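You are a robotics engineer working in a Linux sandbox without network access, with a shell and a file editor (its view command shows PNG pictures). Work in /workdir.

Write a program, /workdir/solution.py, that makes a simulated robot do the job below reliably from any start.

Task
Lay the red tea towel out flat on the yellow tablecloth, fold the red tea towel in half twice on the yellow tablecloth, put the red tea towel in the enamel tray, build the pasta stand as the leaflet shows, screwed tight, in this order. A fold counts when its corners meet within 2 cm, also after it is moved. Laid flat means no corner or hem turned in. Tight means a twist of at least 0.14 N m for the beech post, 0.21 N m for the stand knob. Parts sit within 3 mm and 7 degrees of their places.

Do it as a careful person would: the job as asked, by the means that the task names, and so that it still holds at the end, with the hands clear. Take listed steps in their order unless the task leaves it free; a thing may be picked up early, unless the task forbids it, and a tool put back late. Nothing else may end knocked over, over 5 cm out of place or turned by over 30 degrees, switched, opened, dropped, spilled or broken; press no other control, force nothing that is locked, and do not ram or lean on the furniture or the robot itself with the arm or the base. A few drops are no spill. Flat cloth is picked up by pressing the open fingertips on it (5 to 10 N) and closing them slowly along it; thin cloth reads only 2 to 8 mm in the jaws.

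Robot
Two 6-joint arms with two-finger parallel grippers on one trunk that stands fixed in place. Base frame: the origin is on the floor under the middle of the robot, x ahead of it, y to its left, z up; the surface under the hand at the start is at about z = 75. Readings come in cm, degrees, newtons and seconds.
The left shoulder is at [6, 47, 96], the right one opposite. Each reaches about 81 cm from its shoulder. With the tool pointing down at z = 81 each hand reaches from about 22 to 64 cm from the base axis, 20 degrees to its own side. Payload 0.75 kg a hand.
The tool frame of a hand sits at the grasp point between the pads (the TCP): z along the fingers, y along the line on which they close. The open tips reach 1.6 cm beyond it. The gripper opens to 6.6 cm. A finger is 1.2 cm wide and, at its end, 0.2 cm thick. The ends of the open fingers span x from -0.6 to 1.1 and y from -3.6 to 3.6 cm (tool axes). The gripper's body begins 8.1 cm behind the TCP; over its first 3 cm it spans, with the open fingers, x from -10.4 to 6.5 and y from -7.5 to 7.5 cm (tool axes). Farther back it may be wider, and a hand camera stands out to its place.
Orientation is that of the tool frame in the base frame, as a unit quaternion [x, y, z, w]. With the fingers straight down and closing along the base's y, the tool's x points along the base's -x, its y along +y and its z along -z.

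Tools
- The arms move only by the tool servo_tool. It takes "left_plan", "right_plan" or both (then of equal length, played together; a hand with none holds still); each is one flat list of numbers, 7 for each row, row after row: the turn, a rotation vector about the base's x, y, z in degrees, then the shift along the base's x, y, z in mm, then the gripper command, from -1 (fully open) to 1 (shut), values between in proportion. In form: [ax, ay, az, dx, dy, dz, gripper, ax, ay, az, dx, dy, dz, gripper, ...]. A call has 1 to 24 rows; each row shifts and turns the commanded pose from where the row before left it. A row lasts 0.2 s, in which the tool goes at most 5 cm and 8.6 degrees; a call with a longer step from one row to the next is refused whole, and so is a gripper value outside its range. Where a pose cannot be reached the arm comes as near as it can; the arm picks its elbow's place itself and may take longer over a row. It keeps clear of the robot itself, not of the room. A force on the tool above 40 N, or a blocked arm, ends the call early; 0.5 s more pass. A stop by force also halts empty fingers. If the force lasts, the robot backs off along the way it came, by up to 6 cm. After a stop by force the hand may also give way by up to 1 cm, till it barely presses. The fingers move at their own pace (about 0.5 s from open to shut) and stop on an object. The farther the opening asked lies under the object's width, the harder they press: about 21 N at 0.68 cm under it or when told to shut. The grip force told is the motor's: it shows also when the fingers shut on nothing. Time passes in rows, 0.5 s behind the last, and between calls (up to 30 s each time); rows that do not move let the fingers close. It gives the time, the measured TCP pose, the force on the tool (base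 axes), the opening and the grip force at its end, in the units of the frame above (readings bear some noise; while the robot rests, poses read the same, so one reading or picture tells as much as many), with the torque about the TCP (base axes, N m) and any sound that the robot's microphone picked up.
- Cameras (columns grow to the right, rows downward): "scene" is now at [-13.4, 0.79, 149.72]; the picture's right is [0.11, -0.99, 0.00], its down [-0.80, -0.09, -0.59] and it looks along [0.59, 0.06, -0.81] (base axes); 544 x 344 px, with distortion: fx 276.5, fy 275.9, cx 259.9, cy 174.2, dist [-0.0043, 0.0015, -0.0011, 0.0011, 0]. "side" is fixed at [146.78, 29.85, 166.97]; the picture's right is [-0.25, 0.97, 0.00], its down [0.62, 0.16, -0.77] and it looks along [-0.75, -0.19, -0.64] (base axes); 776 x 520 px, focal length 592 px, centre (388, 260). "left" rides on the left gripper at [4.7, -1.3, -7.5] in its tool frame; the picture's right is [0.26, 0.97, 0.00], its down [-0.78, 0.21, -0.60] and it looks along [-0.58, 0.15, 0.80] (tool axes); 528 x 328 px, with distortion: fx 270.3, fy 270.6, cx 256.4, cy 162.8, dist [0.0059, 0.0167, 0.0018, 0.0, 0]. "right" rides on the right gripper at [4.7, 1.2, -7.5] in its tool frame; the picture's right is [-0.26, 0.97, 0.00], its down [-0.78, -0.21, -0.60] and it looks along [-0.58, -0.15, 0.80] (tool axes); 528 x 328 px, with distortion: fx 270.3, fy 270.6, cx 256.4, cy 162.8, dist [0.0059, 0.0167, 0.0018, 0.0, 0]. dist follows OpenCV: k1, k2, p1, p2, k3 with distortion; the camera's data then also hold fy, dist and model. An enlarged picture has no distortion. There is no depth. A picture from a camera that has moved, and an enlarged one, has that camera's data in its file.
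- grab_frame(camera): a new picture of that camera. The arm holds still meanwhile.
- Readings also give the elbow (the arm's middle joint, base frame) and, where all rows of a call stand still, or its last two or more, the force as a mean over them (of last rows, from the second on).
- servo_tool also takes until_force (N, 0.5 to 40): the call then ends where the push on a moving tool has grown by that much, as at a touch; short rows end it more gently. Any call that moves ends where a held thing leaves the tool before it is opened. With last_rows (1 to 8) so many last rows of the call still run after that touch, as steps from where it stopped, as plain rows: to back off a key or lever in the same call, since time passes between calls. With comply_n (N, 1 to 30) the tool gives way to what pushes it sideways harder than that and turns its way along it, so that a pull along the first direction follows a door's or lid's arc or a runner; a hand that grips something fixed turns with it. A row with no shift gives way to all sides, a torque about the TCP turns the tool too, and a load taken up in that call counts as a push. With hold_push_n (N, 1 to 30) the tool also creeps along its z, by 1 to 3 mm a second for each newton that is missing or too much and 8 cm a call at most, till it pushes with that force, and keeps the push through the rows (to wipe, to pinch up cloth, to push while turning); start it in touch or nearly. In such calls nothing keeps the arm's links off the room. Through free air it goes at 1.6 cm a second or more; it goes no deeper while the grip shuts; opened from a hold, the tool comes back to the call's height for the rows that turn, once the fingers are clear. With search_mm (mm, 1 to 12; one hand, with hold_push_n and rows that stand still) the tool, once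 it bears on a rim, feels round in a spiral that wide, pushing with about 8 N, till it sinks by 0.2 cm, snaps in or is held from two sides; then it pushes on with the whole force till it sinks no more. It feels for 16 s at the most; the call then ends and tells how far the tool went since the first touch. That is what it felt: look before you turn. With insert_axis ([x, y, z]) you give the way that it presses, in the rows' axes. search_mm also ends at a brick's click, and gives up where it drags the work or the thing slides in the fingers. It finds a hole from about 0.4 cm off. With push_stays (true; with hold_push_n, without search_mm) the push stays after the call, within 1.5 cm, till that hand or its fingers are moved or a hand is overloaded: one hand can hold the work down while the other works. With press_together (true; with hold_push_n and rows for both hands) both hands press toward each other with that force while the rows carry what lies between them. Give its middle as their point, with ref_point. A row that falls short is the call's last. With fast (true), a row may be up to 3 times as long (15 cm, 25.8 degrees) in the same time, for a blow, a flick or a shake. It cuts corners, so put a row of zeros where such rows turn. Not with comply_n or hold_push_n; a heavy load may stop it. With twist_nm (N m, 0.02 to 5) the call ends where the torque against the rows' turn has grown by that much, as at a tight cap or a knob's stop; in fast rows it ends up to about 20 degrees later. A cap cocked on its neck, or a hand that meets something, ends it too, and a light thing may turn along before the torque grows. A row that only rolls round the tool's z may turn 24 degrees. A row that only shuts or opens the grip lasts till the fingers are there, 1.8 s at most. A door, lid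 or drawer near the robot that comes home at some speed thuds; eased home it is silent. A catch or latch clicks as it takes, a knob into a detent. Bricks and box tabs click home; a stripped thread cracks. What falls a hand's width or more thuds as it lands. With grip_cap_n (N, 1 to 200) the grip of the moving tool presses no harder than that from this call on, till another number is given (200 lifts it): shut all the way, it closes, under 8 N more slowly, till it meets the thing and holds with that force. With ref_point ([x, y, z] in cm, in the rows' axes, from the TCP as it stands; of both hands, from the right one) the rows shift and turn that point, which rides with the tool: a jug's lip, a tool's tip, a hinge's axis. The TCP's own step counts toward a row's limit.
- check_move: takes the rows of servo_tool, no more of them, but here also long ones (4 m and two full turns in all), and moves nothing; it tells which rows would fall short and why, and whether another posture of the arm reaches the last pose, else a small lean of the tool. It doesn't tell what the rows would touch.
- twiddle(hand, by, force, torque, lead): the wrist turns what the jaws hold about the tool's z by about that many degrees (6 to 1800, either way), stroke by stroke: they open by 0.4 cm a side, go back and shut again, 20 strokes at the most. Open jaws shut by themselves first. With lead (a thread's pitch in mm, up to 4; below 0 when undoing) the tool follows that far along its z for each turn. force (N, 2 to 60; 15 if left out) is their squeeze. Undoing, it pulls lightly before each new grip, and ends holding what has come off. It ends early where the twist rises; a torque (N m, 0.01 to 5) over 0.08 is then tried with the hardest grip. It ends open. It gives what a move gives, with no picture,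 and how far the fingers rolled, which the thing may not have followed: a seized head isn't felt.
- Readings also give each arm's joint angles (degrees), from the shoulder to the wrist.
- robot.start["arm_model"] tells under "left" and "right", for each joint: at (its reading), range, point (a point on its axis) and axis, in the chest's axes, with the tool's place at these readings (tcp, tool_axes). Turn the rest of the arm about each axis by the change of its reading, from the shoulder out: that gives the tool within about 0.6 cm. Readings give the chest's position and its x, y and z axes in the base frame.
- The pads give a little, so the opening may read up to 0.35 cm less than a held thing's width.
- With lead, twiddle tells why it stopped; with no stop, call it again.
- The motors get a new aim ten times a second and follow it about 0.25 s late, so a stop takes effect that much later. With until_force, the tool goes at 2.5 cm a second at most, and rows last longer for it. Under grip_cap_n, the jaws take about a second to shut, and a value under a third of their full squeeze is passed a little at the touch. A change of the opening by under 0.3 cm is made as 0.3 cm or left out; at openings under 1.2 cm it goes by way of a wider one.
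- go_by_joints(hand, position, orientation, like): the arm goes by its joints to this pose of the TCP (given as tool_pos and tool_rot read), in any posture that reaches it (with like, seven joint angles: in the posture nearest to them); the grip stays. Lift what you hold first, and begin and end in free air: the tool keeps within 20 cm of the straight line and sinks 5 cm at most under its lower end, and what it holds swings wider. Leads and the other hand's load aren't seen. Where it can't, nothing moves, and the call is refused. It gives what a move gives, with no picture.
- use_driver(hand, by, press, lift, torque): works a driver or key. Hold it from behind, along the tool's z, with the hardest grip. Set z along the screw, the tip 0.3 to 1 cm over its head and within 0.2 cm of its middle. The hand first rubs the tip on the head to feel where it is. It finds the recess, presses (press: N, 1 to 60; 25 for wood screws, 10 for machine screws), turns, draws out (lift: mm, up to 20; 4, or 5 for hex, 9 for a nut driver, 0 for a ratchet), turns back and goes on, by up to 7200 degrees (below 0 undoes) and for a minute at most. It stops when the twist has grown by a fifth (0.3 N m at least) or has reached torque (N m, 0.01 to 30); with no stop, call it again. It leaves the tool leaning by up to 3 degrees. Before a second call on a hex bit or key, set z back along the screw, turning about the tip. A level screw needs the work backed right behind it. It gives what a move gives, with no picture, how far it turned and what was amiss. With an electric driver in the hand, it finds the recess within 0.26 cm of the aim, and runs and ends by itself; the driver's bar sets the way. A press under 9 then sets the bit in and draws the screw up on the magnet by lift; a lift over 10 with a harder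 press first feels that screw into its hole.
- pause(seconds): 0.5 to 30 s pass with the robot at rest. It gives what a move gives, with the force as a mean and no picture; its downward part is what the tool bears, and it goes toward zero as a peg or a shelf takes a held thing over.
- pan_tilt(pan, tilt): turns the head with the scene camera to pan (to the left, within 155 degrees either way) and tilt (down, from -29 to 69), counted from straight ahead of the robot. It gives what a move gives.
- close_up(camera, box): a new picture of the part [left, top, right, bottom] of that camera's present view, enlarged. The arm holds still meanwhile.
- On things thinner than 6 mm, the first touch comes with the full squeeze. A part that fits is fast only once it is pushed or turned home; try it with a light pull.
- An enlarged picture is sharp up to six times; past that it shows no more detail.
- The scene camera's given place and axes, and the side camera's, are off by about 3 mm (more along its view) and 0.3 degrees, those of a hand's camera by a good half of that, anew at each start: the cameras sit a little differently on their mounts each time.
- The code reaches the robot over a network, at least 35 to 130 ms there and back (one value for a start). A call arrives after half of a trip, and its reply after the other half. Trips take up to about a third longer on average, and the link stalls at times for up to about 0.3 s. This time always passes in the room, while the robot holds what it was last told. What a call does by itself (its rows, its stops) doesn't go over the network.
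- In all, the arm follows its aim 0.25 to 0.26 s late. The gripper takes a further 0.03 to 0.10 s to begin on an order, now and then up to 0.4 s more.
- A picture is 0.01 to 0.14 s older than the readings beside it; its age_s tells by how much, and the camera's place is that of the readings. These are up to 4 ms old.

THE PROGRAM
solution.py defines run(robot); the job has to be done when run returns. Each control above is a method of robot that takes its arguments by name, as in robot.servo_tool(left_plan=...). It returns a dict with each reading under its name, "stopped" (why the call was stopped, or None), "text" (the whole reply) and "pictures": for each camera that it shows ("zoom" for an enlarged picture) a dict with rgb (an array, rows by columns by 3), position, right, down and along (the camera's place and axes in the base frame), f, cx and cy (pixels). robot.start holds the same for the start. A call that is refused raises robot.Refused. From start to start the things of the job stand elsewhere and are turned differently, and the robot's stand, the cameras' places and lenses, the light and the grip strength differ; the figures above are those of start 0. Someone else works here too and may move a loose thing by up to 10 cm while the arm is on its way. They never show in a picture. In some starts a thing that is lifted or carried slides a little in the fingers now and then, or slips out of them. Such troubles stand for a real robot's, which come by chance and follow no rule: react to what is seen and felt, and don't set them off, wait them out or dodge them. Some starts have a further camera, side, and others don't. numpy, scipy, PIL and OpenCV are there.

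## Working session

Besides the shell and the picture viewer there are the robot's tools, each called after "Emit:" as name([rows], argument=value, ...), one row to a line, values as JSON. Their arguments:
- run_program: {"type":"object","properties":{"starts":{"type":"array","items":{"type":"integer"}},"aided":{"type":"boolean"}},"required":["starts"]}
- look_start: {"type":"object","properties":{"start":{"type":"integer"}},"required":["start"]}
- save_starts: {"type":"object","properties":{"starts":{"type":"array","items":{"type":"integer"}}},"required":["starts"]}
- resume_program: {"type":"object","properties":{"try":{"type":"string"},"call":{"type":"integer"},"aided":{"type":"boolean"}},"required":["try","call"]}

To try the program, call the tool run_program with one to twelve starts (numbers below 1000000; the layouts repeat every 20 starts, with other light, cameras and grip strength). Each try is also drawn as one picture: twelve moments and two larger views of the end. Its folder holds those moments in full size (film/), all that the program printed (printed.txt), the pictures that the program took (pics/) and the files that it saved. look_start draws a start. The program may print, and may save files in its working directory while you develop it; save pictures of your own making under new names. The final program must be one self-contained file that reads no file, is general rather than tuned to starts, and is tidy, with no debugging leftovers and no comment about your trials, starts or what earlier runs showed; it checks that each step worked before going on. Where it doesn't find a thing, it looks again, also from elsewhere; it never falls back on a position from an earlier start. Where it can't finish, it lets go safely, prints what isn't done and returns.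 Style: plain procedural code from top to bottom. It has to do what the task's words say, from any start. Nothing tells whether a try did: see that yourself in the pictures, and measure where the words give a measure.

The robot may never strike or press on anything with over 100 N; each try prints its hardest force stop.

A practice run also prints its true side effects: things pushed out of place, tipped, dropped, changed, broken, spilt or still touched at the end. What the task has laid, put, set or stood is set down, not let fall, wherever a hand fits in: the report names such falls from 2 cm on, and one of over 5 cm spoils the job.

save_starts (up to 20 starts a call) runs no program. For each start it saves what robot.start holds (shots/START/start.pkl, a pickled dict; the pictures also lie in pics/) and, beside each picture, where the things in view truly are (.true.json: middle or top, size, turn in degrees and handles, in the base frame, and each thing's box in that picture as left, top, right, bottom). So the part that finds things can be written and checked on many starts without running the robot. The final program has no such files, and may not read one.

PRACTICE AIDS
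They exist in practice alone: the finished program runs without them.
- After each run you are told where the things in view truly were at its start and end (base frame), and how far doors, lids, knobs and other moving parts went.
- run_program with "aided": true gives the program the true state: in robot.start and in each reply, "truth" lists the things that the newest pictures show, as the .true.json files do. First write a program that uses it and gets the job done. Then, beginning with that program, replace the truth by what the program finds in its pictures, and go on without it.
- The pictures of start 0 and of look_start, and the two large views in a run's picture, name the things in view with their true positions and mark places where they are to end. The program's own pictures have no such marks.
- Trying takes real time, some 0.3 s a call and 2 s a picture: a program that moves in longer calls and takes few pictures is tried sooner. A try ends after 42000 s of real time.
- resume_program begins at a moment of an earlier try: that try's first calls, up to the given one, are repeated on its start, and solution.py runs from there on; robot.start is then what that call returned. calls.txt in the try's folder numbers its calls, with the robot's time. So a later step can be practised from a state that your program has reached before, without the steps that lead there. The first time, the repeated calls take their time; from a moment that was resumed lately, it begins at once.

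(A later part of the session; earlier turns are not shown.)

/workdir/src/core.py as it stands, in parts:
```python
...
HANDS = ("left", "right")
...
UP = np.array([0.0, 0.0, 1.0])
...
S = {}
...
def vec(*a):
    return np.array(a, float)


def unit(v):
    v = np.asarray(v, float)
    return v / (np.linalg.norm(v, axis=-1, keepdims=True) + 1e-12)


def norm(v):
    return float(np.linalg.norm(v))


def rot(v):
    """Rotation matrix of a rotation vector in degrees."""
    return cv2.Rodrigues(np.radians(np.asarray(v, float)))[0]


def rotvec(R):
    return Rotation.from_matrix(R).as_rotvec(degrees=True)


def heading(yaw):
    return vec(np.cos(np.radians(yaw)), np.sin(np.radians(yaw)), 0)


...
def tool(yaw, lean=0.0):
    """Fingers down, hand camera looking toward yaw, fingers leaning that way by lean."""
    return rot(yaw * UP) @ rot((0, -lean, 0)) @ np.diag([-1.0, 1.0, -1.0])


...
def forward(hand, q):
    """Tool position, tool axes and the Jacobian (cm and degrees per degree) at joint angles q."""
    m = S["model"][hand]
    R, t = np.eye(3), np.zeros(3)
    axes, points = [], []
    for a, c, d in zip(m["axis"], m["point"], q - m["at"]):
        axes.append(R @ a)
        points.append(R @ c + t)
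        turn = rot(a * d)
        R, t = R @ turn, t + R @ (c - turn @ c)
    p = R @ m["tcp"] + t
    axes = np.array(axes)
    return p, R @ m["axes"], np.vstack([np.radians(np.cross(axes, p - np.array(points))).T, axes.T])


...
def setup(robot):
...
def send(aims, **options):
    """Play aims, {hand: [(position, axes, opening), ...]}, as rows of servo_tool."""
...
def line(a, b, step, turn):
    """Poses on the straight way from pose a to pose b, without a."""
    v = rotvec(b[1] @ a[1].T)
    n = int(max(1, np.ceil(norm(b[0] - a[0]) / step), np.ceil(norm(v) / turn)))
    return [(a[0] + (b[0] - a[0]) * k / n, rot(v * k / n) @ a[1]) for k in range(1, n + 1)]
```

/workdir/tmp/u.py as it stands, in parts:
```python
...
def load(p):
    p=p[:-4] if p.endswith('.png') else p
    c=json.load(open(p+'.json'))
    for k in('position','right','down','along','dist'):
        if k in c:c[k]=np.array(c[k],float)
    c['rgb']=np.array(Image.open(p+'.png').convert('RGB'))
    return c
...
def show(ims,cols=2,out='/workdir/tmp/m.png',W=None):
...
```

```bash
cd /workdir; python3 - <<'E'
import pickle,numpy as np,sys,cv2
sys.path.insert(0,'tmp')
from u import show
log=np.array(pickle.load(open('runs/006_start3/log.pkl','rb')))
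ims=[]
for L in log:
    for j in range(6):
        im=np.full((260,260,3),255,np.uint8)
        f=lambda a,b:(int(130+a*55),int(130-b*55))
        for g in(-2,-1,0,1,2):
            cv2.line(im,f(g,-3),f(g,3),(220,220,220));cv2.line(im,f(-3,g),f(3,g),(220,220,220))
        for k in range(1,len(L)):
            cv2.line(im,f(L[k-1,j],L[k-1,6+j]),f(L[k,j],L[k,6+j]),(0,0,255) if k<26 else (255,150,150),1);cv2.circle(im,f(L[k,j],L[k,6+j]),2,(0,0,0),-1)
        ims.append(im)
        lag=L[:26,j]-L[:26,6+j];k=np.polyfit(lag,L[:26,12+j],1)
        print(j,'lag %.2f..%.2f'%(lag.min(),lag.max()),'kp',k.round(2),'res',(np.polyval(k,lag)-L[:26,12+j]).std().round(2))
show(ims,6)
E
```

```text
0 lag -0.05..0.71 kp [-0.11  0.06] res 0.1
1 lag -1.05..1.17 kp [0.3  0.23] res 0.36
2 lag -0.49..0.78 kp [-3.84  0.62] res 0.72
3 lag -1.29..-0.28 kp [-0.31 -0.22] res 0.06
4 lag -0.92..-0.00 kp [2.54 1.15] res 0.66
5 lag -0.05..1.02 kp [-0.06  0.01] res 0.02
0 lag 0.20..0.66 kp [-0.34  0.21] res 0.08
1 lag -1.67..1.06 kp [0.3  0.46] res 0.55
2 lag -1.50..-0.11 kp [-3.43 -2.1 ] res 1.05
3 lag -1.40..-0.73 kp [-0.3  -0.33] res 0.06
4 lag -0.50..0.38 kp [3.4  0.62] res 0.97
5 lag 0.21..1.12 kp [-0.04  0.02] res 0.03
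0 lag 0.32..0.84 kp [0.02 0.03] res 0.14
1 lag -2.12..0.29 kp [0.01 0.47] res 0.52
2 lag -0.23..1.13 kp [-3.33  1.74] res 0.64
3 lag -2.96..-1.27 kp [-0.09 -0.24] res 0.08
4 lag -1.57..-0.50 kp [2.43 2.58] res 0.55
5 lag 1.24..3.00 kp [ 0.   -0.03] res 0.04
```

View /workdir/tmp/m.png

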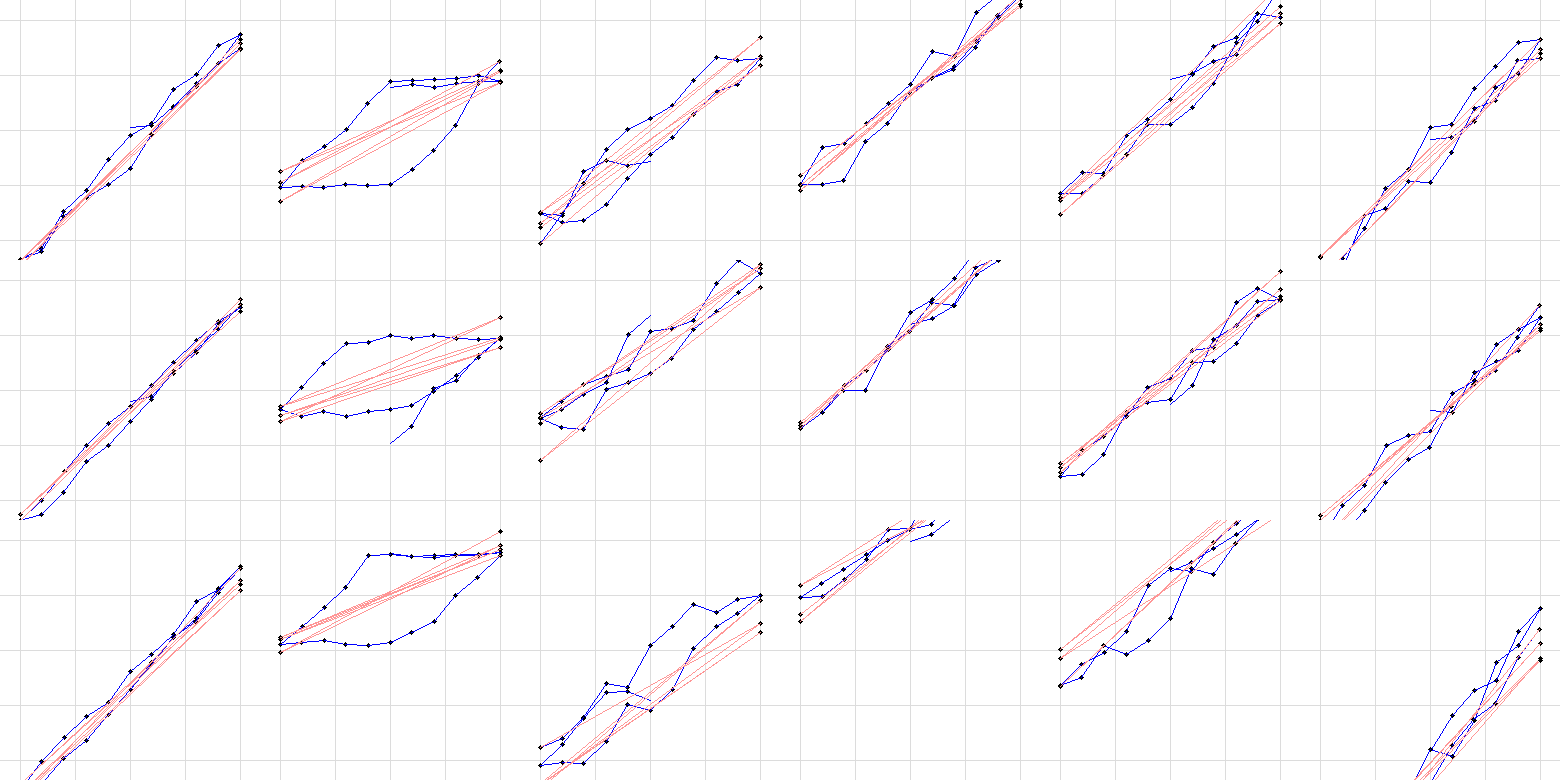

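```bash
cd /workdir; cat > src/exp2.py <<'E'

def raw(hand,p,R,g=None,step=3,hold=2):
    g=S['grip'][hand] if g is None else g
    a=[(x,y,g) for x,y in line(S['aim'][hand],(np.array(p,float),R),step,7)]
    r=send({hand:a+[a[-1]]*hold})
    if r['stopped']: print(r['stopped'])
    return r
def run(robot):
    np.set_printoptions(precision=2,suppress=True,linewidth=200)
    setup(robot)
    h='right';out=open('o.txt','w')
    for d,n,hold in ((.05,1,1),(.1,1,1),(.2,1,1),(.4,1,1),(.4,8,1),(1,1,1),(1,10,1),(1,1,5)):
        raw(h,vec(46,-55,90),tool(0))
        raw(h,vec(46,-53,90),tool(0))
        ys=[S['pose'][h][0]]
        for k in range(12):
            raw(h,S['aim'][h][0]+vec(0,d,0),tool(0),step=d/n*1.001,hold=hold)
            ys.append(S['pose'][h][0])
        ys=np.array(ys)
        print(d,n,hold,np.diff(ys[:,1])*10,(np.diff(ys,axis=0).std(0)*10),file=out)
    out.close()
E
cat src/core.py src/exp2.py > solution.py
```

```text
(no output)
```

Emit:
run_program(starts=[3])

```text
start 3: the program ran to its end; ended at 168 s after 112 calls; force stops 0; side effects: none; picture: runs/007_start3/film.png
truly, at the start (base frame, cm): red tea towel middle [46.3, 26.5, 75.9], its own corners [[29.9, 33.9, 75.1], [28.1, 20.8, 75.1], [63.4, 20.1, 75.1], [61.7, 34.9, 75.1]], 51% lying open; yellow tablecloth top [58.6, 16.1, 75.0], turned -90.0 degrees; towel tray top [41.3, 52.3, 75.4], turned -93.0 degrees; marble foot middle [50.1, 3.1, 77.6], turned -90.0 degrees; walnut hub middle [34.6, 5.1, 77.0], turned -90.0 degrees; brass washer middle [49.1, -12.9, 76.9], turned -90.0 degrees; drying rod middle [36.1, -2.4, 77.1], turned -90.0 degrees; drying rod middle [36.1, -6.2, 77.1], turned -90.0 degrees; drying rod middle [36.1, -10.0, 77.1],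 turned -90.0 degrees; drying rod middle [36.1, -13.8, 77.1], turned -90.0 degrees; drying rod middle [36.1, -17.6, 77.1], turned -90.0 degrees; drying rod middle [36.1, -21.4, 77.1], turned -90.0 degrees; drying rod middle [36.1, -25.2, 77.1], turned -90.0 degrees; drying rod middle [36.1, -29.0, 77.1], turned -90.0 degrees; beech post middle [55.6, -17.8, 77.7], turned 0.0 degrees; stand knob middle [49.1, -20.9, 77.4], turned -90.0 degrees
truly, at the end (base frame, cm): red tea towel middle [46.3, 26.5, 75.9], its own corners [[29.9, 33.9, 75.1], [28.1, 20.8, 75.1], [63.4, 20.1, 75.1], [61.7, 34.9, 75.1]], 51% lying open; yellow tablecloth top [58.6, 16.1, 75.0], turned -90.0 degrees; towel tray top [41.3, 52.3, 75.4], turned -93.0 degrees; marble foot middle [50.1, 3.1, 77.6], turned -90.0 degrees; walnut hub middle [34.6, 5.1, 77.0], turned -90.0 degrees; brass washer middle [49.1, -12.9, 76.9], turned -90.0 degrees; drying rod middle [36.1, -2.4, 77.1], turned -90.0 degrees; drying rod middle [36.1, -6.2, 77.1], turned -90.0 degrees; drying rod middle [36.1, -10.0, 77.1], turned -90.0 degrees; drying rod middle [36.1, -13.8, 77.1], turned -90.0 degrees; drying rod middle [36.1, -17.6, 77.1], turned -90.0 degrees; drying rod middle [36.1, -21.4, 77.1], turned -90.0 degrees; drying rod middle [36.1, -25.2, 77.1], turned -90.0 degrees; drying rod middle [36.1, -29.0, 77.1], turned -90.0 degrees; beech post middle [55.6, -17.8, 77.7], turned 0.0 degrees; stand knob middle [49.1, -20.9, 77.4], turned -90.0 degrees
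```

```bash
cd /workdir; cat runs/007_start3/o.txt
```

```text
0.05 1 1 [0.  0.  1.2 1.3 0.  0.  1.2 0.  1.2 0.  1.  0.2] [0.14 0.57 0.11]
0.1 1 1 [1.2 1.9 1.  0.7 1.4 1.  1.4 0.3 1.4 1.4 0.7 1.3] [0.65 0.41 0.37]
0.2 1 1 [2.  2.1 2.4 2.2 2.4 1.2 2.4 1.8 2.5 2.4 1.6 1.5] [0.39 0.41 0.25]
0.4 1 1 [4.7 4.7 3.7 4.4 3.7 3.3 4.2 4.5 4.2 4.1 4.3 4.1] [0.21 0.4  0.31]
0.4 8 1 [3.8 4.7 3.5 4.4 3.5 4.6 4.3 3.7 3.5 5.1 3.9 3.3] [0.49 0.55 0.44]
1 1 1 [10.4  9.3 10.   9.8 10.1 10.1 10.4 10.2  9.2  9.6 10.2 10. ] [0.37 0.38 0.85]
1 10 1 [11.4 10.3 10.1  9.  10.6  9.7 10.3  9.9 10.3  9.6 10.5  9.3] [0.69 0.61 1.03]
1 1 5 [10.3 10.3  9.  10.7  9.9  9.7  9.8  9.6 10.3 10.9  9.8  9.7] [0.59 0.5  0.82]
```

```bash
cd /workdir
cat > src/vision.py <<'E'


# ---------------------------------------------------------------- pictures

def prepared(picture):
    pic = dict(picture)
    pic["eye"] = np.array(pic["position"], float)
    pic["axes"] = Rotation.from_matrix(np.array([pic["right"], pic["down"], pic["along"]], float).T).as_matrix()
    pic["size"] = vec(*pic["rgb"].shape[1::-1])
    return pic


def project(pic, points):
    """Pixel places (whole numbers are pixel middles) of points in the base frame."""
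    c = (np.asarray(points, float) - pic["eye"]) @ pic["axes"]
    depth = np.maximum(c[..., 2], 0.5)
    x, y = c[..., 0] / depth, c[..., 1] / depth
    if pic.get("dist") is not None:
        k1, k2, p1, p2, k3 = pic["dist"]
        r2 = np.minimum(x * x + y * y, 4)
        s = 1 + r2 * (k1 + r2 * (k2 + r2 * k3))
        x, y = x * s + 2 * p1 * x * y + p2 * (r2 + 2 * x * x), y * s + p1 * (r2 + 2 * y * y) + 2 * p2 * x * y
    return np.stack([pic["cx"] - 0.5 + pic["f"] * x, pic["cy"] - 0.5 + pic.get("fy", pic["f"]) * y], -1)


def rays(pic, pixels):
    pixels = np.asarray(pixels, float)
    K = np.array([[pic["f"], 0, pic["cx"] - 0.5], [0, pic.get("fy", pic["f"]), pic["cy"] - 0.5], [0, 0, 1]])
    dist = np.array(pic["dist"], float) if pic.get("dist") is not None else None
    xy = cv2.undistortPoints(pixels.reshape(-1, 1, 2), K, dist).reshape(pixels.shape)
    return unit(np.concatenate([xy, np.ones_like(xy[..., :1])], -1) @ pic["axes"].T)


def on_level(pic, pixels, z):
    """Where the lines of sight through pixels meet the height z."""
    d = rays(pic, pixels)
    return pic["eye"] + d * ((z - pic["eye"][2]) / d[..., 2:])


def sample(image, pixels):
    shape = pixels.shape[:-1]
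    flat = pixels.reshape(shape[0], -1, 2).astype(np.float32)
    out = cv2.remap(image, flat[..., 0], flat[..., 1], cv2.INTER_LINEAR, borderMode=cv2.BORDER_REPLICATE)
    return out.reshape(shape + image.shape[2:])


def inside(pic, pixels, margin=0):
    return ((pixels >= margin) & (pixels <= pic["size"] - 1 - margin)).all(-1)


# ---------------------------------------------------------------- shapes and their edges

def across(axis):
    """Two unit vectors at right angles to axis and to each other."""
    u = unit(np.cross(axis, np.eye(3)[np.argmin(abs(axis))]))
    return u, np.cross(axis, u)


def drum(a, b, radius, rims=(1, 1), sides=True):
    """A cylinder from a to b; rims tells which of its ends show as edges."""
    a, b = np.array(a, float), np.array(b, float)
    axis = unit(b - a)
    u, v = across(axis)
    angles = np.arange(16) * np.pi / 8
    normals = np.vstack([np.outer(np.cos(angles), u) + np.outer(np.sin(angles), v), axis, -axis])
    offsets = normals @ a + np.r_[np.full(16, radius * 0.97), norm(b - a), 0]
    return dict(circles=[(c, axis, radius) for c, shown in zip((a, b), rims) if shown],
                tubes=[(a, b, radius)] if sides else [], hull=(normals, offsets))


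def ring(centre, axis, radius):
    return dict(circles=[(np.array(centre, float), np.array(axis, float), radius)])


def octagon(radius, low, high):
    """An upright eight-sided block; radius goes to the middle of its faces."""
    corners = np.array([heading(22.5 + 45 * k) for k in range(8)]) * radius / np.cos(np.pi / 8)
    lines = [(corners[k] + z * UP, corners[k - 1] + z * UP) for k in range(8) for z in (low, high)]
    lines += [(c + low * UP, c + high * UP) for c in corners]
    normals = np.array([heading(45 * k) for k in range(8)] + [UP, -UP])
    return dict(lines=lines, hull=(normals, np.r_[np.full(8, radius), high, -low]))


def placed(shapes, p, R):
    """The shapes turned by R and shifted by p."""
    out = []
    for s in shapes:
        t = dict(circles=[(R @ c + p, R @ n, r) for c, n, r in s.get("circles", ())],
                 tubes=[(R @ a + p, R @ b + p, r) for a, b, r in s.get("tubes", ())],
                 lines=[(R @ a + p, R @ b + p) for a, b in s.get("lines", ())])
        if "hull" in s:
            normals = s["hull"][0] @ R.T
            t["hull"] = normals, s["hull"][1] + normals @ p
        out.append(t)
    return out


def hidden(points, eye, shapes):
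    """Which points have one of the shapes between them and the eye."""
    out = np.zeros(len(points), bool)
    for s in shapes:
        if "hull" in s:
            normals, offsets = s["hull"]
            room = offsets - 0.015 - points @ normals.T
            speed = (eye - points) @ normals.T
            t = room / np.where(abs(speed) < 1e-9, 1e-9, speed)
            enter = np.where(speed < 0, t, 0).max(1).clip(0)
            leave = np.where(speed >= 0, t, 1).min(1).clip(None, 1)
            out |= enter < leave
    return out


def edges(pic, shapes, covers=(), spacing=5):
    """Points on the visible edges of shapes, their pixels, and the edges' normals in the picture."""
    eye, points, ways = pic["eye"], [np.zeros((0, 3))], [np.zeros((0, 3))]

    def count(length, at):
        return int(np.clip(length * pic["f"] / max(norm(at - eye), 3) / spacing, 4, 120))

    for s in shapes:
        lines = list(s.get("lines", ()))
        for a, b, r in s.get("tubes", ()):
            axis = unit(b - a)
            toward = eye - a - axis * ((eye - a) @ axis)
            c = min(r / (norm(toward) + 1e-9), 1)
            for side in (-1, 1):
                offset = r * (c * unit(toward) + side * np.sqrt(1 - c * c) * np.cross(axis, unit(toward)))
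                lines.append((a + offset, b + offset))
        for a, b in lines:
            n = count(norm(b - a), (a + b) / 2)
            points.append(a + np.outer((np.arange(n) + 0.5) / n, b - a))
            ways.append(np.tile(unit(b - a), (n, 1)))
        for c, axis, r in s.get("circles", ()):
            u, v = across(axis)
            angles = np.linspace(0, 2 * np.pi, max(16, count(6.3 * r, c)), endpoint=False)
            points.append(c + r * (np.outer(np.cos(angles), u) + np.outer(np.sin(angles), v)))
            ways.append(np.outer(-np.sin(angles), u) + np.outer(np.cos(angles), v))
    points, ways = np.vstack(points), np.vstack(ways)
    pixels = project(pic, points)
    keep = inside(pic, pixels, 3) & ~hidden(points, eye, [*shapes, *covers])
    if "blind" in pic and keep.any():
        keep &= sample(pic["blind"], pixels) == 0
    points, ways, pixels = points[keep], ways[keep], pixels[keep]
    along = unit(project(pic, points + 0.01 * ways) - pixels)
    return points, pixels, along[:, ::-1] * (1, -1)


def slopes(pic, blur=1.2):
    """The picture's colour gradients, in a scale that weighs dark and bright parts alike."""
    if ("slopes", blur) not in pic:
        rgb = np.sqrt(pic["rgb"].astype(np.float32) + 8)
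        grey = rgb.mean(-1)
        layers = cv2.GaussianBlur(np.dstack([grey, 1.5 * (rgb[..., 0] - rgb[..., 1]), 1.2 * (rgb[..., 1] - rgb[..., 2])]), (0, 0), blur)
        pic["slopes", blur] = [cv2.Sobel(layers, cv2.CV_32F, *d, scale=blur / 8) for d in ((1, 0), (0, 1))]
    return pic["slopes", blur]


def edge_strength(pic, pixels, normals, blur=1.2):
    """How clearly an edge with the given normal runs through each pixel, from 0 to 1."""
    gx, gy = (sample(g, pixels) for g in slopes(pic, blur))
    nx, ny = normals[..., :1], normals[..., 1:]
    through = np.linalg.norm(gx * nx + gy * ny, axis=-1)
    aside = np.linalg.norm(gy * nx - gx * ny, axis=-1)
    strength = np.maximum(through - 1.2 * aside, 0)
    return strength / (strength + 0.22), through


def best_shift(pic, pixels, normals, reach):
    """The shift of up to reach pixels that lays most of the given edge points on edges."""
    step = max(1.5, reach / 14)
    blur = max(1.2, round(step * 0.7))
    line = np.arange(-reach, reach + 0.1, step)
    shifts = np.stack(np.meshgrid(line, line), -1).reshape(-1, 2)
    every = slice(None, None, len(pixels) // 200 + 1)
    score = edge_strength(pic, shifts[:, None] + pixels[every], normals[None, every], blur)[0].mean(1)
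    return shifts[np.argmax(score * (1 - 0.1 * (shifts ** 2).sum(1) / reach ** 2))], step


def fit(pics, shapes, p, R, loose, reach, covers=(), frame=None):
    """Moves the shapes from the pose p, R onto the edges in the pictures.

    loose gives how far off the pose may be along (cm) and about (degrees) the axes of frame, and
    reach how far to search (cm). Returns the pose and the share of the outline that was found.
    """
    frame = np.eye(3) if frame is None else frame
    loose = np.array(loose, float) + 1e-4
    p0, R0, x = np.array(p, float), R, np.zeros(6)
    reaches = [reach * pic["f"] / norm(p0 - pic["eye"]) for pic in pics]
    share, widths = 0.0, None
    for turn in range(10):
        p, R = p0 + frame @ x[:3], rot(frame @ x[3:]) @ R0
        now = placed(shapes, p, R)
        rows, gaps, weights, found = [], [], [], []
        for k, pic in enumerate(pics):
            points, pixels, normals = edges(pic, now, covers)
            if len(points) < 8:
                continue
            moves = [np.tile(a, (len(points), 1)) for a in frame.T] + [np.radians(np.cross(a, points - p)) for a in frame.T]
            rows.append(np.stack([((project(pic, points + 0.01 * m) - pixels) * normals).sum(1) * 100 for m in moves], 1))
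            if turn == 0:
                shift, step = best_shift(pic, pixels, normals, max(reaches[k], 3))
                widths = max(widths or 0, 3 * step, min(reaches[k] / 3, 14))
                gaps.append(normals @ shift)
                weights.append(np.ones(len(points)))
                continue
            width = max(widths * 0.7 ** (turn - 1), 2.0)
            offsets = np.arange(-np.ceil(2 * width), np.ceil(2 * width) + 0.1, 0.5)
            strength, slope = edge_strength(pic, pixels[:, None] + offsets[:, None] * normals[:, None], normals[:, None])
            peak = (slope >= np.roll(slope, 1, 1)) & (slope >= np.roll(slope, -1, 1))
            peak[:, [0, -1]] = False
            best = np.argmax(peak * strength * np.exp(-0.5 * (offsets / width) ** 2), 1)
            each = np.arange(len(points))
            a, b, c = (slope[each, np.clip(best + d, 0, len(offsets) - 1)] for d in (-1, 0, 1))
            gap = offsets[best] + 0.25 * np.clip((a - c) / (a - 2 * b + c - 1e-9), -1, 1)
            weight = (peak * strength)[each, best]
            gaps.append(gap)
            weights.append(weight ** 2 / (1 + (2 * gap / width) ** 2))
            found.append((weight > 0.25) & (abs(gap) < 2))
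        if not rows:
            return p0, R0, 0.0
        A, gaps, weights = np.vstack(rows), np.concatenate(gaps), np.concatenate(weights) * 0.5
        prior = 1 / loose ** 2
        x += np.linalg.solve(A.T @ (A * weights[:, None]) + np.diag(prior), A.T @ (weights * gaps) - prior * x)
        share = float(np.concatenate(found).mean()) if found else 0.0
    return p0 + frame @ x[:3], rot(frame @ x[3:]) @ R0, share
E
cat >> tmp/u.py <<'E'
def lib(*files):
    ns={}
    for f in files: exec(compile(open(f'/workdir/src/{f}.py').read(),f,'exec'),ns)
    return ns
def overlay(ns,pic,shapes,covers=(),col=(0,255,0),im=None,s=1):
    if im is None: im=cv2.resize(pic['rgb'],None,fx=s,fy=s,interpolation=cv2.INTER_LINEAR)
    _,px,_=ns['edges'](pic,shapes,covers)
    for u in px: cv2.circle(im,tuple(int(v) for v in np.round(((u+.5)*s-.5)*16)),10,col,-1,cv2.LINE_AA,4)
    return im
E
cat > tmp/t1.py <<'E'
import sys;sys.path.insert(0,'tmp')
from u import *
ns=lib('core','vision');globals().update(ns)
np.set_printoptions(precision=2,suppress=True,linewidth=200)
I=np.eye(3)
FOOT=[drum((0,0,0),(0,0,1.85),6.5,(1,1)),drum((0,0,2),(0,0,3.3),.4,(1,0))]
HUB=[octagon(2.72,-1.1,1.1),ring((0,0,1.1),UP,.62)]+[ring(heading(45*k)*2.72,heading(45*k),.52) for k in range(8)]
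WASH=[drum((0,0,-.2),(0,0,.2),1.3),ring((0,0,.2),UP,.33)]
KNOB=[drum((0,0,0),(0,0,1.4),.9,(1,0)),drum((0,0,1.6),(0,0,2.6),1.5,(1,1))]
POST=[drum((0,0,0),(0,0,20),1.1),drum((0,0,20),(0,0,22),.6,(0,1)),drum((0,0,22),(0,0,23.6),.3,(0,1))]
ROD=[drum((-7.05,0,0),(7.05,0,0),.5)]
scene=placed(FOOT,vec(50.1,3.1,75.9),I)+placed(HUB,vec(34.6,5.1,77),I)+placed(WASH,vec(49.1,-12.9,76.9),I)+placed(KNOB,vec(49.1,-20.9,75.9),I)+placed(POST,vec(55.6,-17.8+11.85,77.7),rot((90,0,0)))
for k in range(8): scene+=placed(ROD,vec(36.1,-2.4-3.8*k,77.1),I)
if __name__=='__main__':
    ims=[]
    c=vec(45,-10,77);sc=placed(scene,-c,I)
    for n in('008','009','014','015'):
        pic=prepared(load(f'runs/002_start0/pics/{n}_zoom'))
        p,R,s=fit([pic],sc,c,I,(1,1,.5,.3,.3,.5),1.5)
        print(n,p-c,rotvec(R),s)
        ims.append(overlay(ns,pic,placed(sc,p,R),s=1700/2/pic['size'][0]))
    show(ims)
E
time python3 tmp/t1.py
```

```text
008 [0.23 0.16 0.3 ] [0.26 0.03 0.12] 0.8241758241758241
009 [0.2  0.18 0.32] [0.28 0.2  0.2 ] 0.9608843537414966
014 [-0.41  0.15  0.09] [-0.19 -0.01  0.  ] 0.8412451361867704
015 [-0.58  0.08 -0.11] [-0.4  -0.07  0.21] 0.923368022705771
real	0m4.495s
user	0m3.894s
sys	0m0.261s
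```

View /workdir/tmp/m.png

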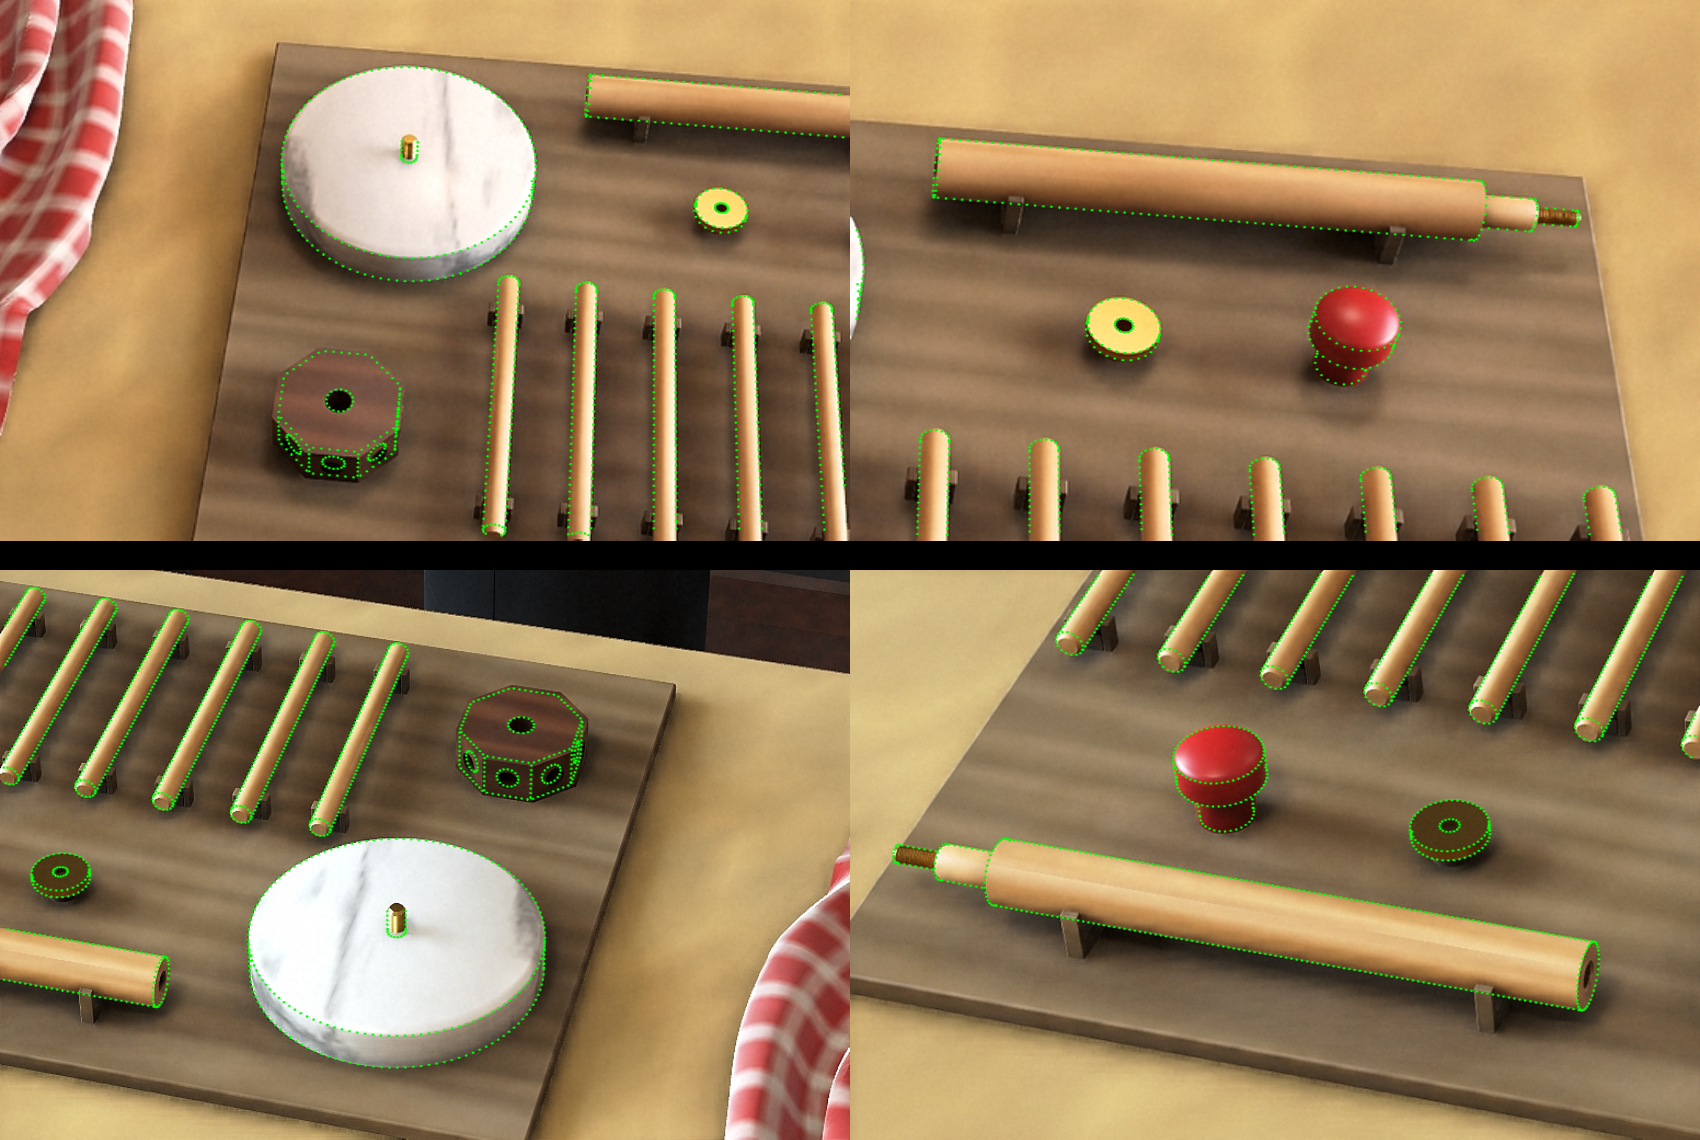

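```bash
cd /workdir; cat > tmp/t2.py <<'E'
from t1 import *
import sys
HUB=[octagon(2.8,-1.1,1.1),ring((0,0,1.1),UP,.62)]
scene=placed(FOOT,vec(50.1,3.1,75.9),I)+placed(HUB,vec(34.6,5.1,77),I)+placed(WASH,vec(49.1,-12.9,76.9),I)+placed(KNOB,vec(49.1,-20.9,75.9),I)+placed(POST,vec(55.6,-17.8+11.85,77.7),rot((90,0,0)))
for k in range(8): scene+=placed(ROD,vec(36.1,-2.4-3.8*k,77.1),I)
for s in(0,4):
    log,m=pickle.load(open(f'runs/004_start{s}/log.pkl','rb'))
    med={h:np.max([l['pic']['rgb'].max(-1) for l in log if l['hand']==h],0) for h in HANDS}
    ims=[];out=[]
    for l in log:
        pic=prepared(l['pic'])
        dark=np.median([q['pic']['rgb'][...,0] for q in log if q['hand']==l['hand']],0)<62
        pic['blind']=cv2.dilate(cv2.morphologyEx(dark.astype(np.uint8),cv2.MORPH_OPEN,np.ones((5,5))),np.ones((9,9)))
        tp,tR=l['pose'];c=tp;sc=placed(scene,-c,I)
        best=None
        for rz in(-3,0,3):
            q=dict(pic)
            p,R,sh=fit([pic],sc,c,rot(rz*pic['axes'][:,2]),(.7,.7,.7,4,4,4),.8)
            if best is None or sh>best[2]:best=p,R,sh
        p,R,sh=fit([pic],sc,*best[:2],(2,2,2,6,6,6),.2)
        # apparent = R(true-c)+p  => true tcp = R.T(tp-p)+c
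        dp=R.T@(tp-p)+c-tp;dR=rotvec(R.T)
        out.append((l['hand'],l['q'],dp,dR,sh,np.sign(l['q']-l['q0']),l['pose']))
        print(s,l['hand'][0],l['q'].round(0),dp,dR,round(sh,2))
        ims.append(overlay(ns,pic,placed(sc,p,R)))
    pickle.dump((out,m),open(f'tmp/err{s}.pkl','wb'))
show(ims[:3]+ims[-3:],3)
E
time PYTHONPATH=tmp python3 tmp/t2.py > tmp/o.txt; awk 'NR%3==0' tmp/o.txt
```

```text
Traceback (most recent call last):
  File "/workdir/tmp/t2.py", line 1, in <module>
    from t1 import *
  File "/workdir/tmp/t1.py", line 2, in <module>
    from u import *
  File "/workdir/tmp/u.py", line 1, in <module>
    import json,pickle,numpy as np,cv2,glob,os
ModuleNotFoundError: No module named 'cv2'

real	0m0.346s
user	0m0.281s
sys	0m0.026s
```

View /workdir/tmp/m.png

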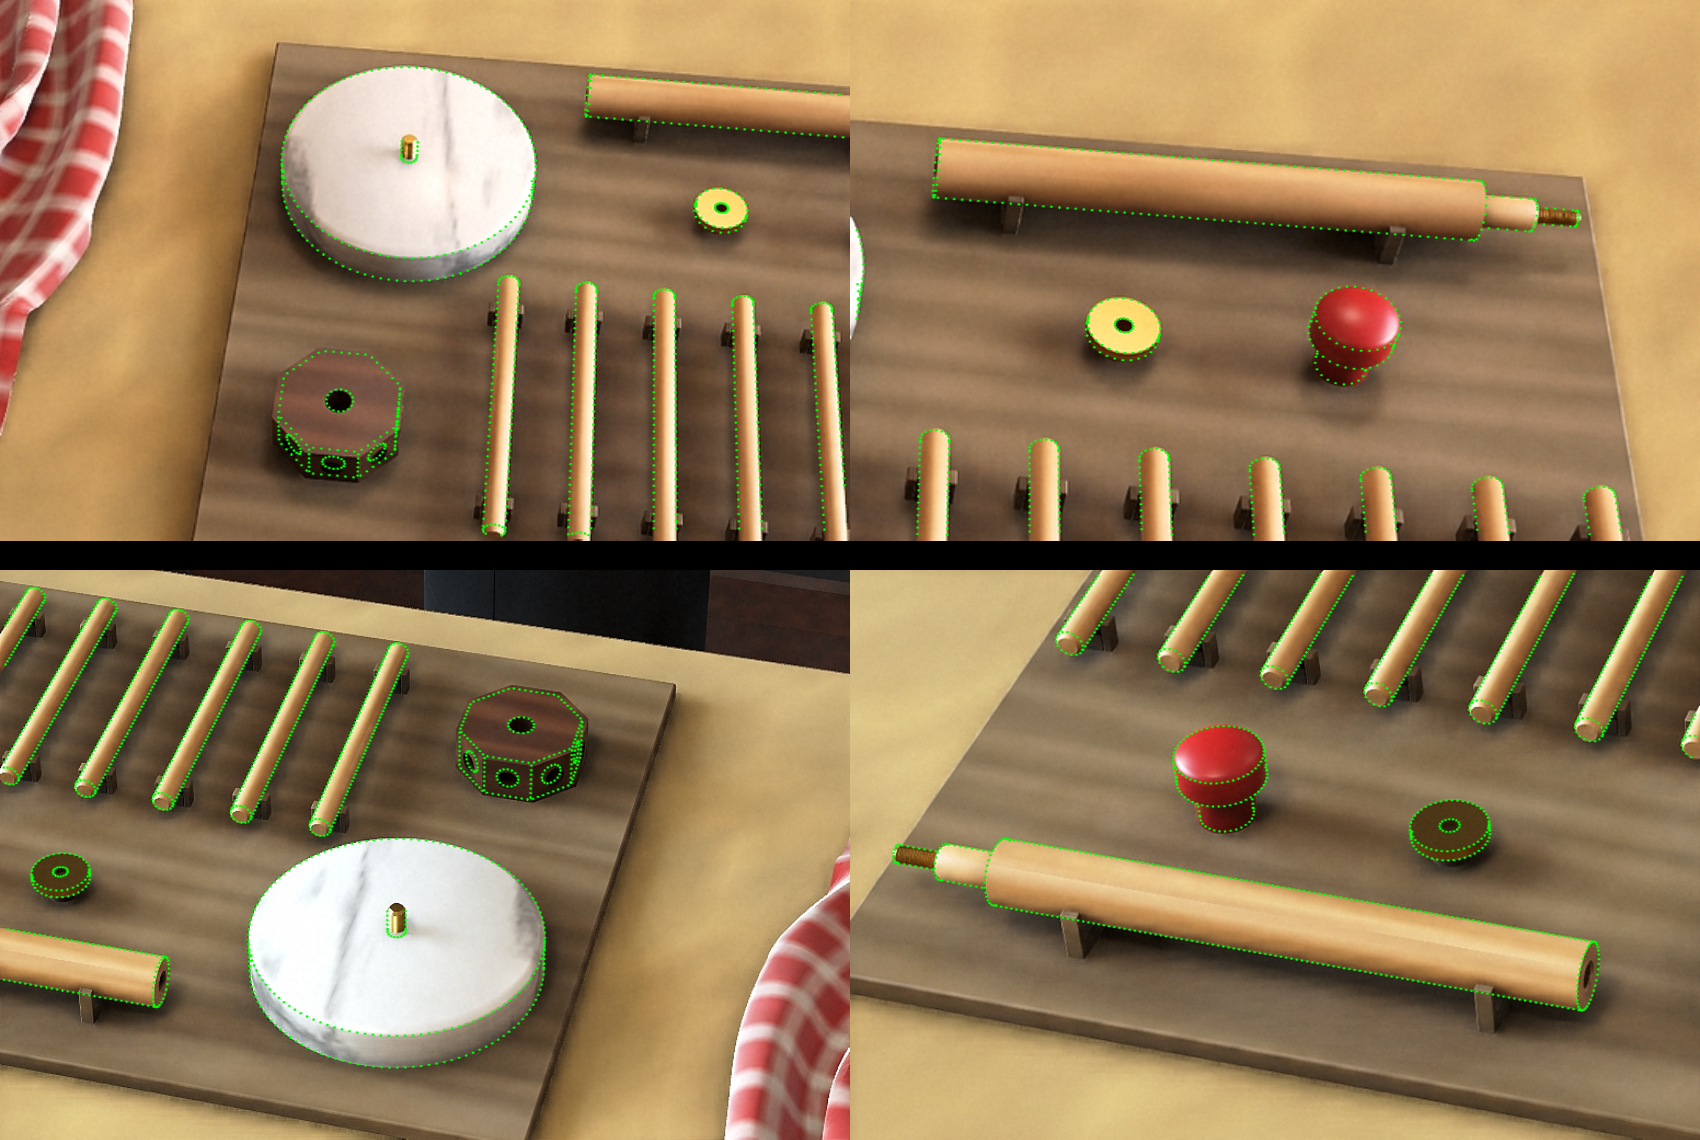

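```bash
cd /workdir; time python3 tmp/t2.py > tmp/o.txt; awk 'NR%3==0' tmp/o.txt
```

```text
0 r [ 45.  28.  62.  -6.  98. -48.] [ 0.24  0.36 -0.03] [-0.75 -1.6  -0.97] 0.77
0 r [ 86. -38. 133. -21.  71.  62.] [-0.4   0.63 -0.27] [ 1.43 -1.18 -0.75] 0.71
0 r [ 39.  12.  94.   2.  73. -17.] [ 0.09  0.14 -0.16] [-0.58 -1.35 -0.64] 0.72
0 r [58.  8. 94. -5. 76. 66.] [ 0.1   0.31 -0.19] [ 0.29 -0.86 -0.67] 0.68
0 r [ 16.  -2. 121.  23.  50. -61.] [-0.05 -0.01 -0.34] [-1.07 -0.82 -0.6 ] 0.72
0 r [ 18.  -4. 106.  15.  74. -65.] [ 0.01  0.06 -0.27] [-1.22 -1.08 -0.99] 0.78
0 r [37. 20. 78.  1. 86. -5.] [-0.17  0.23 -0.09] [-1.11 -1.68 -1.07] 0.76
0 r [ 30.   4. 129.  16.  29. -30.] [-0.15  0.15 -0.25] [-0.4  -1.23 -0.32] 0.7
0 r [52. 18. 92.  1. 69. 42.] [-0.22  0.17 -0.31] [ 0.19 -1.41 -0.52] 0.75
0 r [52. 20. 91.  1. 70. 42.] [-0.17  0.14 -0.27] [ 0.21 -1.37 -0.48] 0.75
0 r [52. 21. 91.  1. 69. 42.] [-0.15  0.15 -0.29] [ 0.21 -1.29 -0.45] 0.73
0 l [ 58.   6. 102.  -0.  59.   2.] [ 0.42  0.47 -1.04] [ 1.71 -1.17  1.08] 0.8
0 l [ 60.  25.  97. -10.  37.  23.] [ 0.2   0.39 -0.67] [ 1.44 -0.66  0.79] 0.82
0 l [ 39.   4. 122.  25.  37. -52.] [-0.14 -0.15 -1.02] [1.81 0.35 0.61] 0.78
0 l [ 41.  26.  72.   8.  79. -46.] [-0.03  0.53 -0.52] [ 2.62 -0.84  1.62] 0.81
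4 r [ 45.  28.  62.  -6.  98. -48.] [ 0.21  0.08 -0.07] [-3.22 -1.21 -2.14] 0.79
4 r [ 86. -38. 133. -22.  72.  63.] [ 0.61  0.25 -0.19] [-0.65 -1.89 -2.32] 0.72
4 r [ 39.  13.  93.   2.  74. -17.] [ 0.1  -0.04 -0.29] [-3.05 -0.6  -1.39] 0.76
4 r [58.  8. 94. -5. 76. 66.] [ 0.77 -0.08 -0.27] [-2.41 -0.49 -1.65] 0.68
4 r [ 16.  -2. 121.  23.  51. -61.] [ 0.04  0.21 -0.78] [-1.67  1.52 -0.17] 0.78
4 r [ 18.  -4. 106.  15.  74. -65.] [-0.12  0.05 -0.35] [-2.95  0.86 -1.15] 0.79
4 r [37. 21. 77.  1. 86. -5.] [-0.01  0.05 -0.23] [-3.55 -0.74 -1.83] 0.78
4 r [ 30.   3. 129.  16.  29. -30.] [-0.17  0.28 -0.51] [-1.81  0.64 -0.22] 0.71
4 r [52. 19. 91.  0. 70. 42.] [ 0.25 -0.15 -0.35] [-2.51 -0.84 -1.21] 0.76
4 r [52. 21. 90.  0. 71. 42.] [ 0.35 -0.23 -0.38] [-2.42 -0.71 -1.16] 0.78
4 r [52. 21. 91.  0. 70. 42.] [ 0.35 -0.23 -0.38] [-2.41 -0.68 -1.13] 0.78
4 l [ 58.   6. 101.   0.  60.   2.] [ 0.48  0.09 -0.91] [ 1.38 -0.87 -2.27] 0.77
4 l [ 60.  25.  97. -10.  37.  23.] [ 0.26 -0.04 -0.4 ] [ 1.84 -0.79 -2.31] 0.8
4 l [ 39.   4. 122.  25.  37. -51.] [-0.09 -0.47 -0.79] [ 1.27 -0.13 -2.95] 0.77
4 l [ 41.  25.  72.   8.  78. -46.] [-0.18  0.24 -0.44] [ 1.88 -0.48 -1.89] 0.8
real	1m31.018s
user	1m30.272s
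sys	0m0.843s
```

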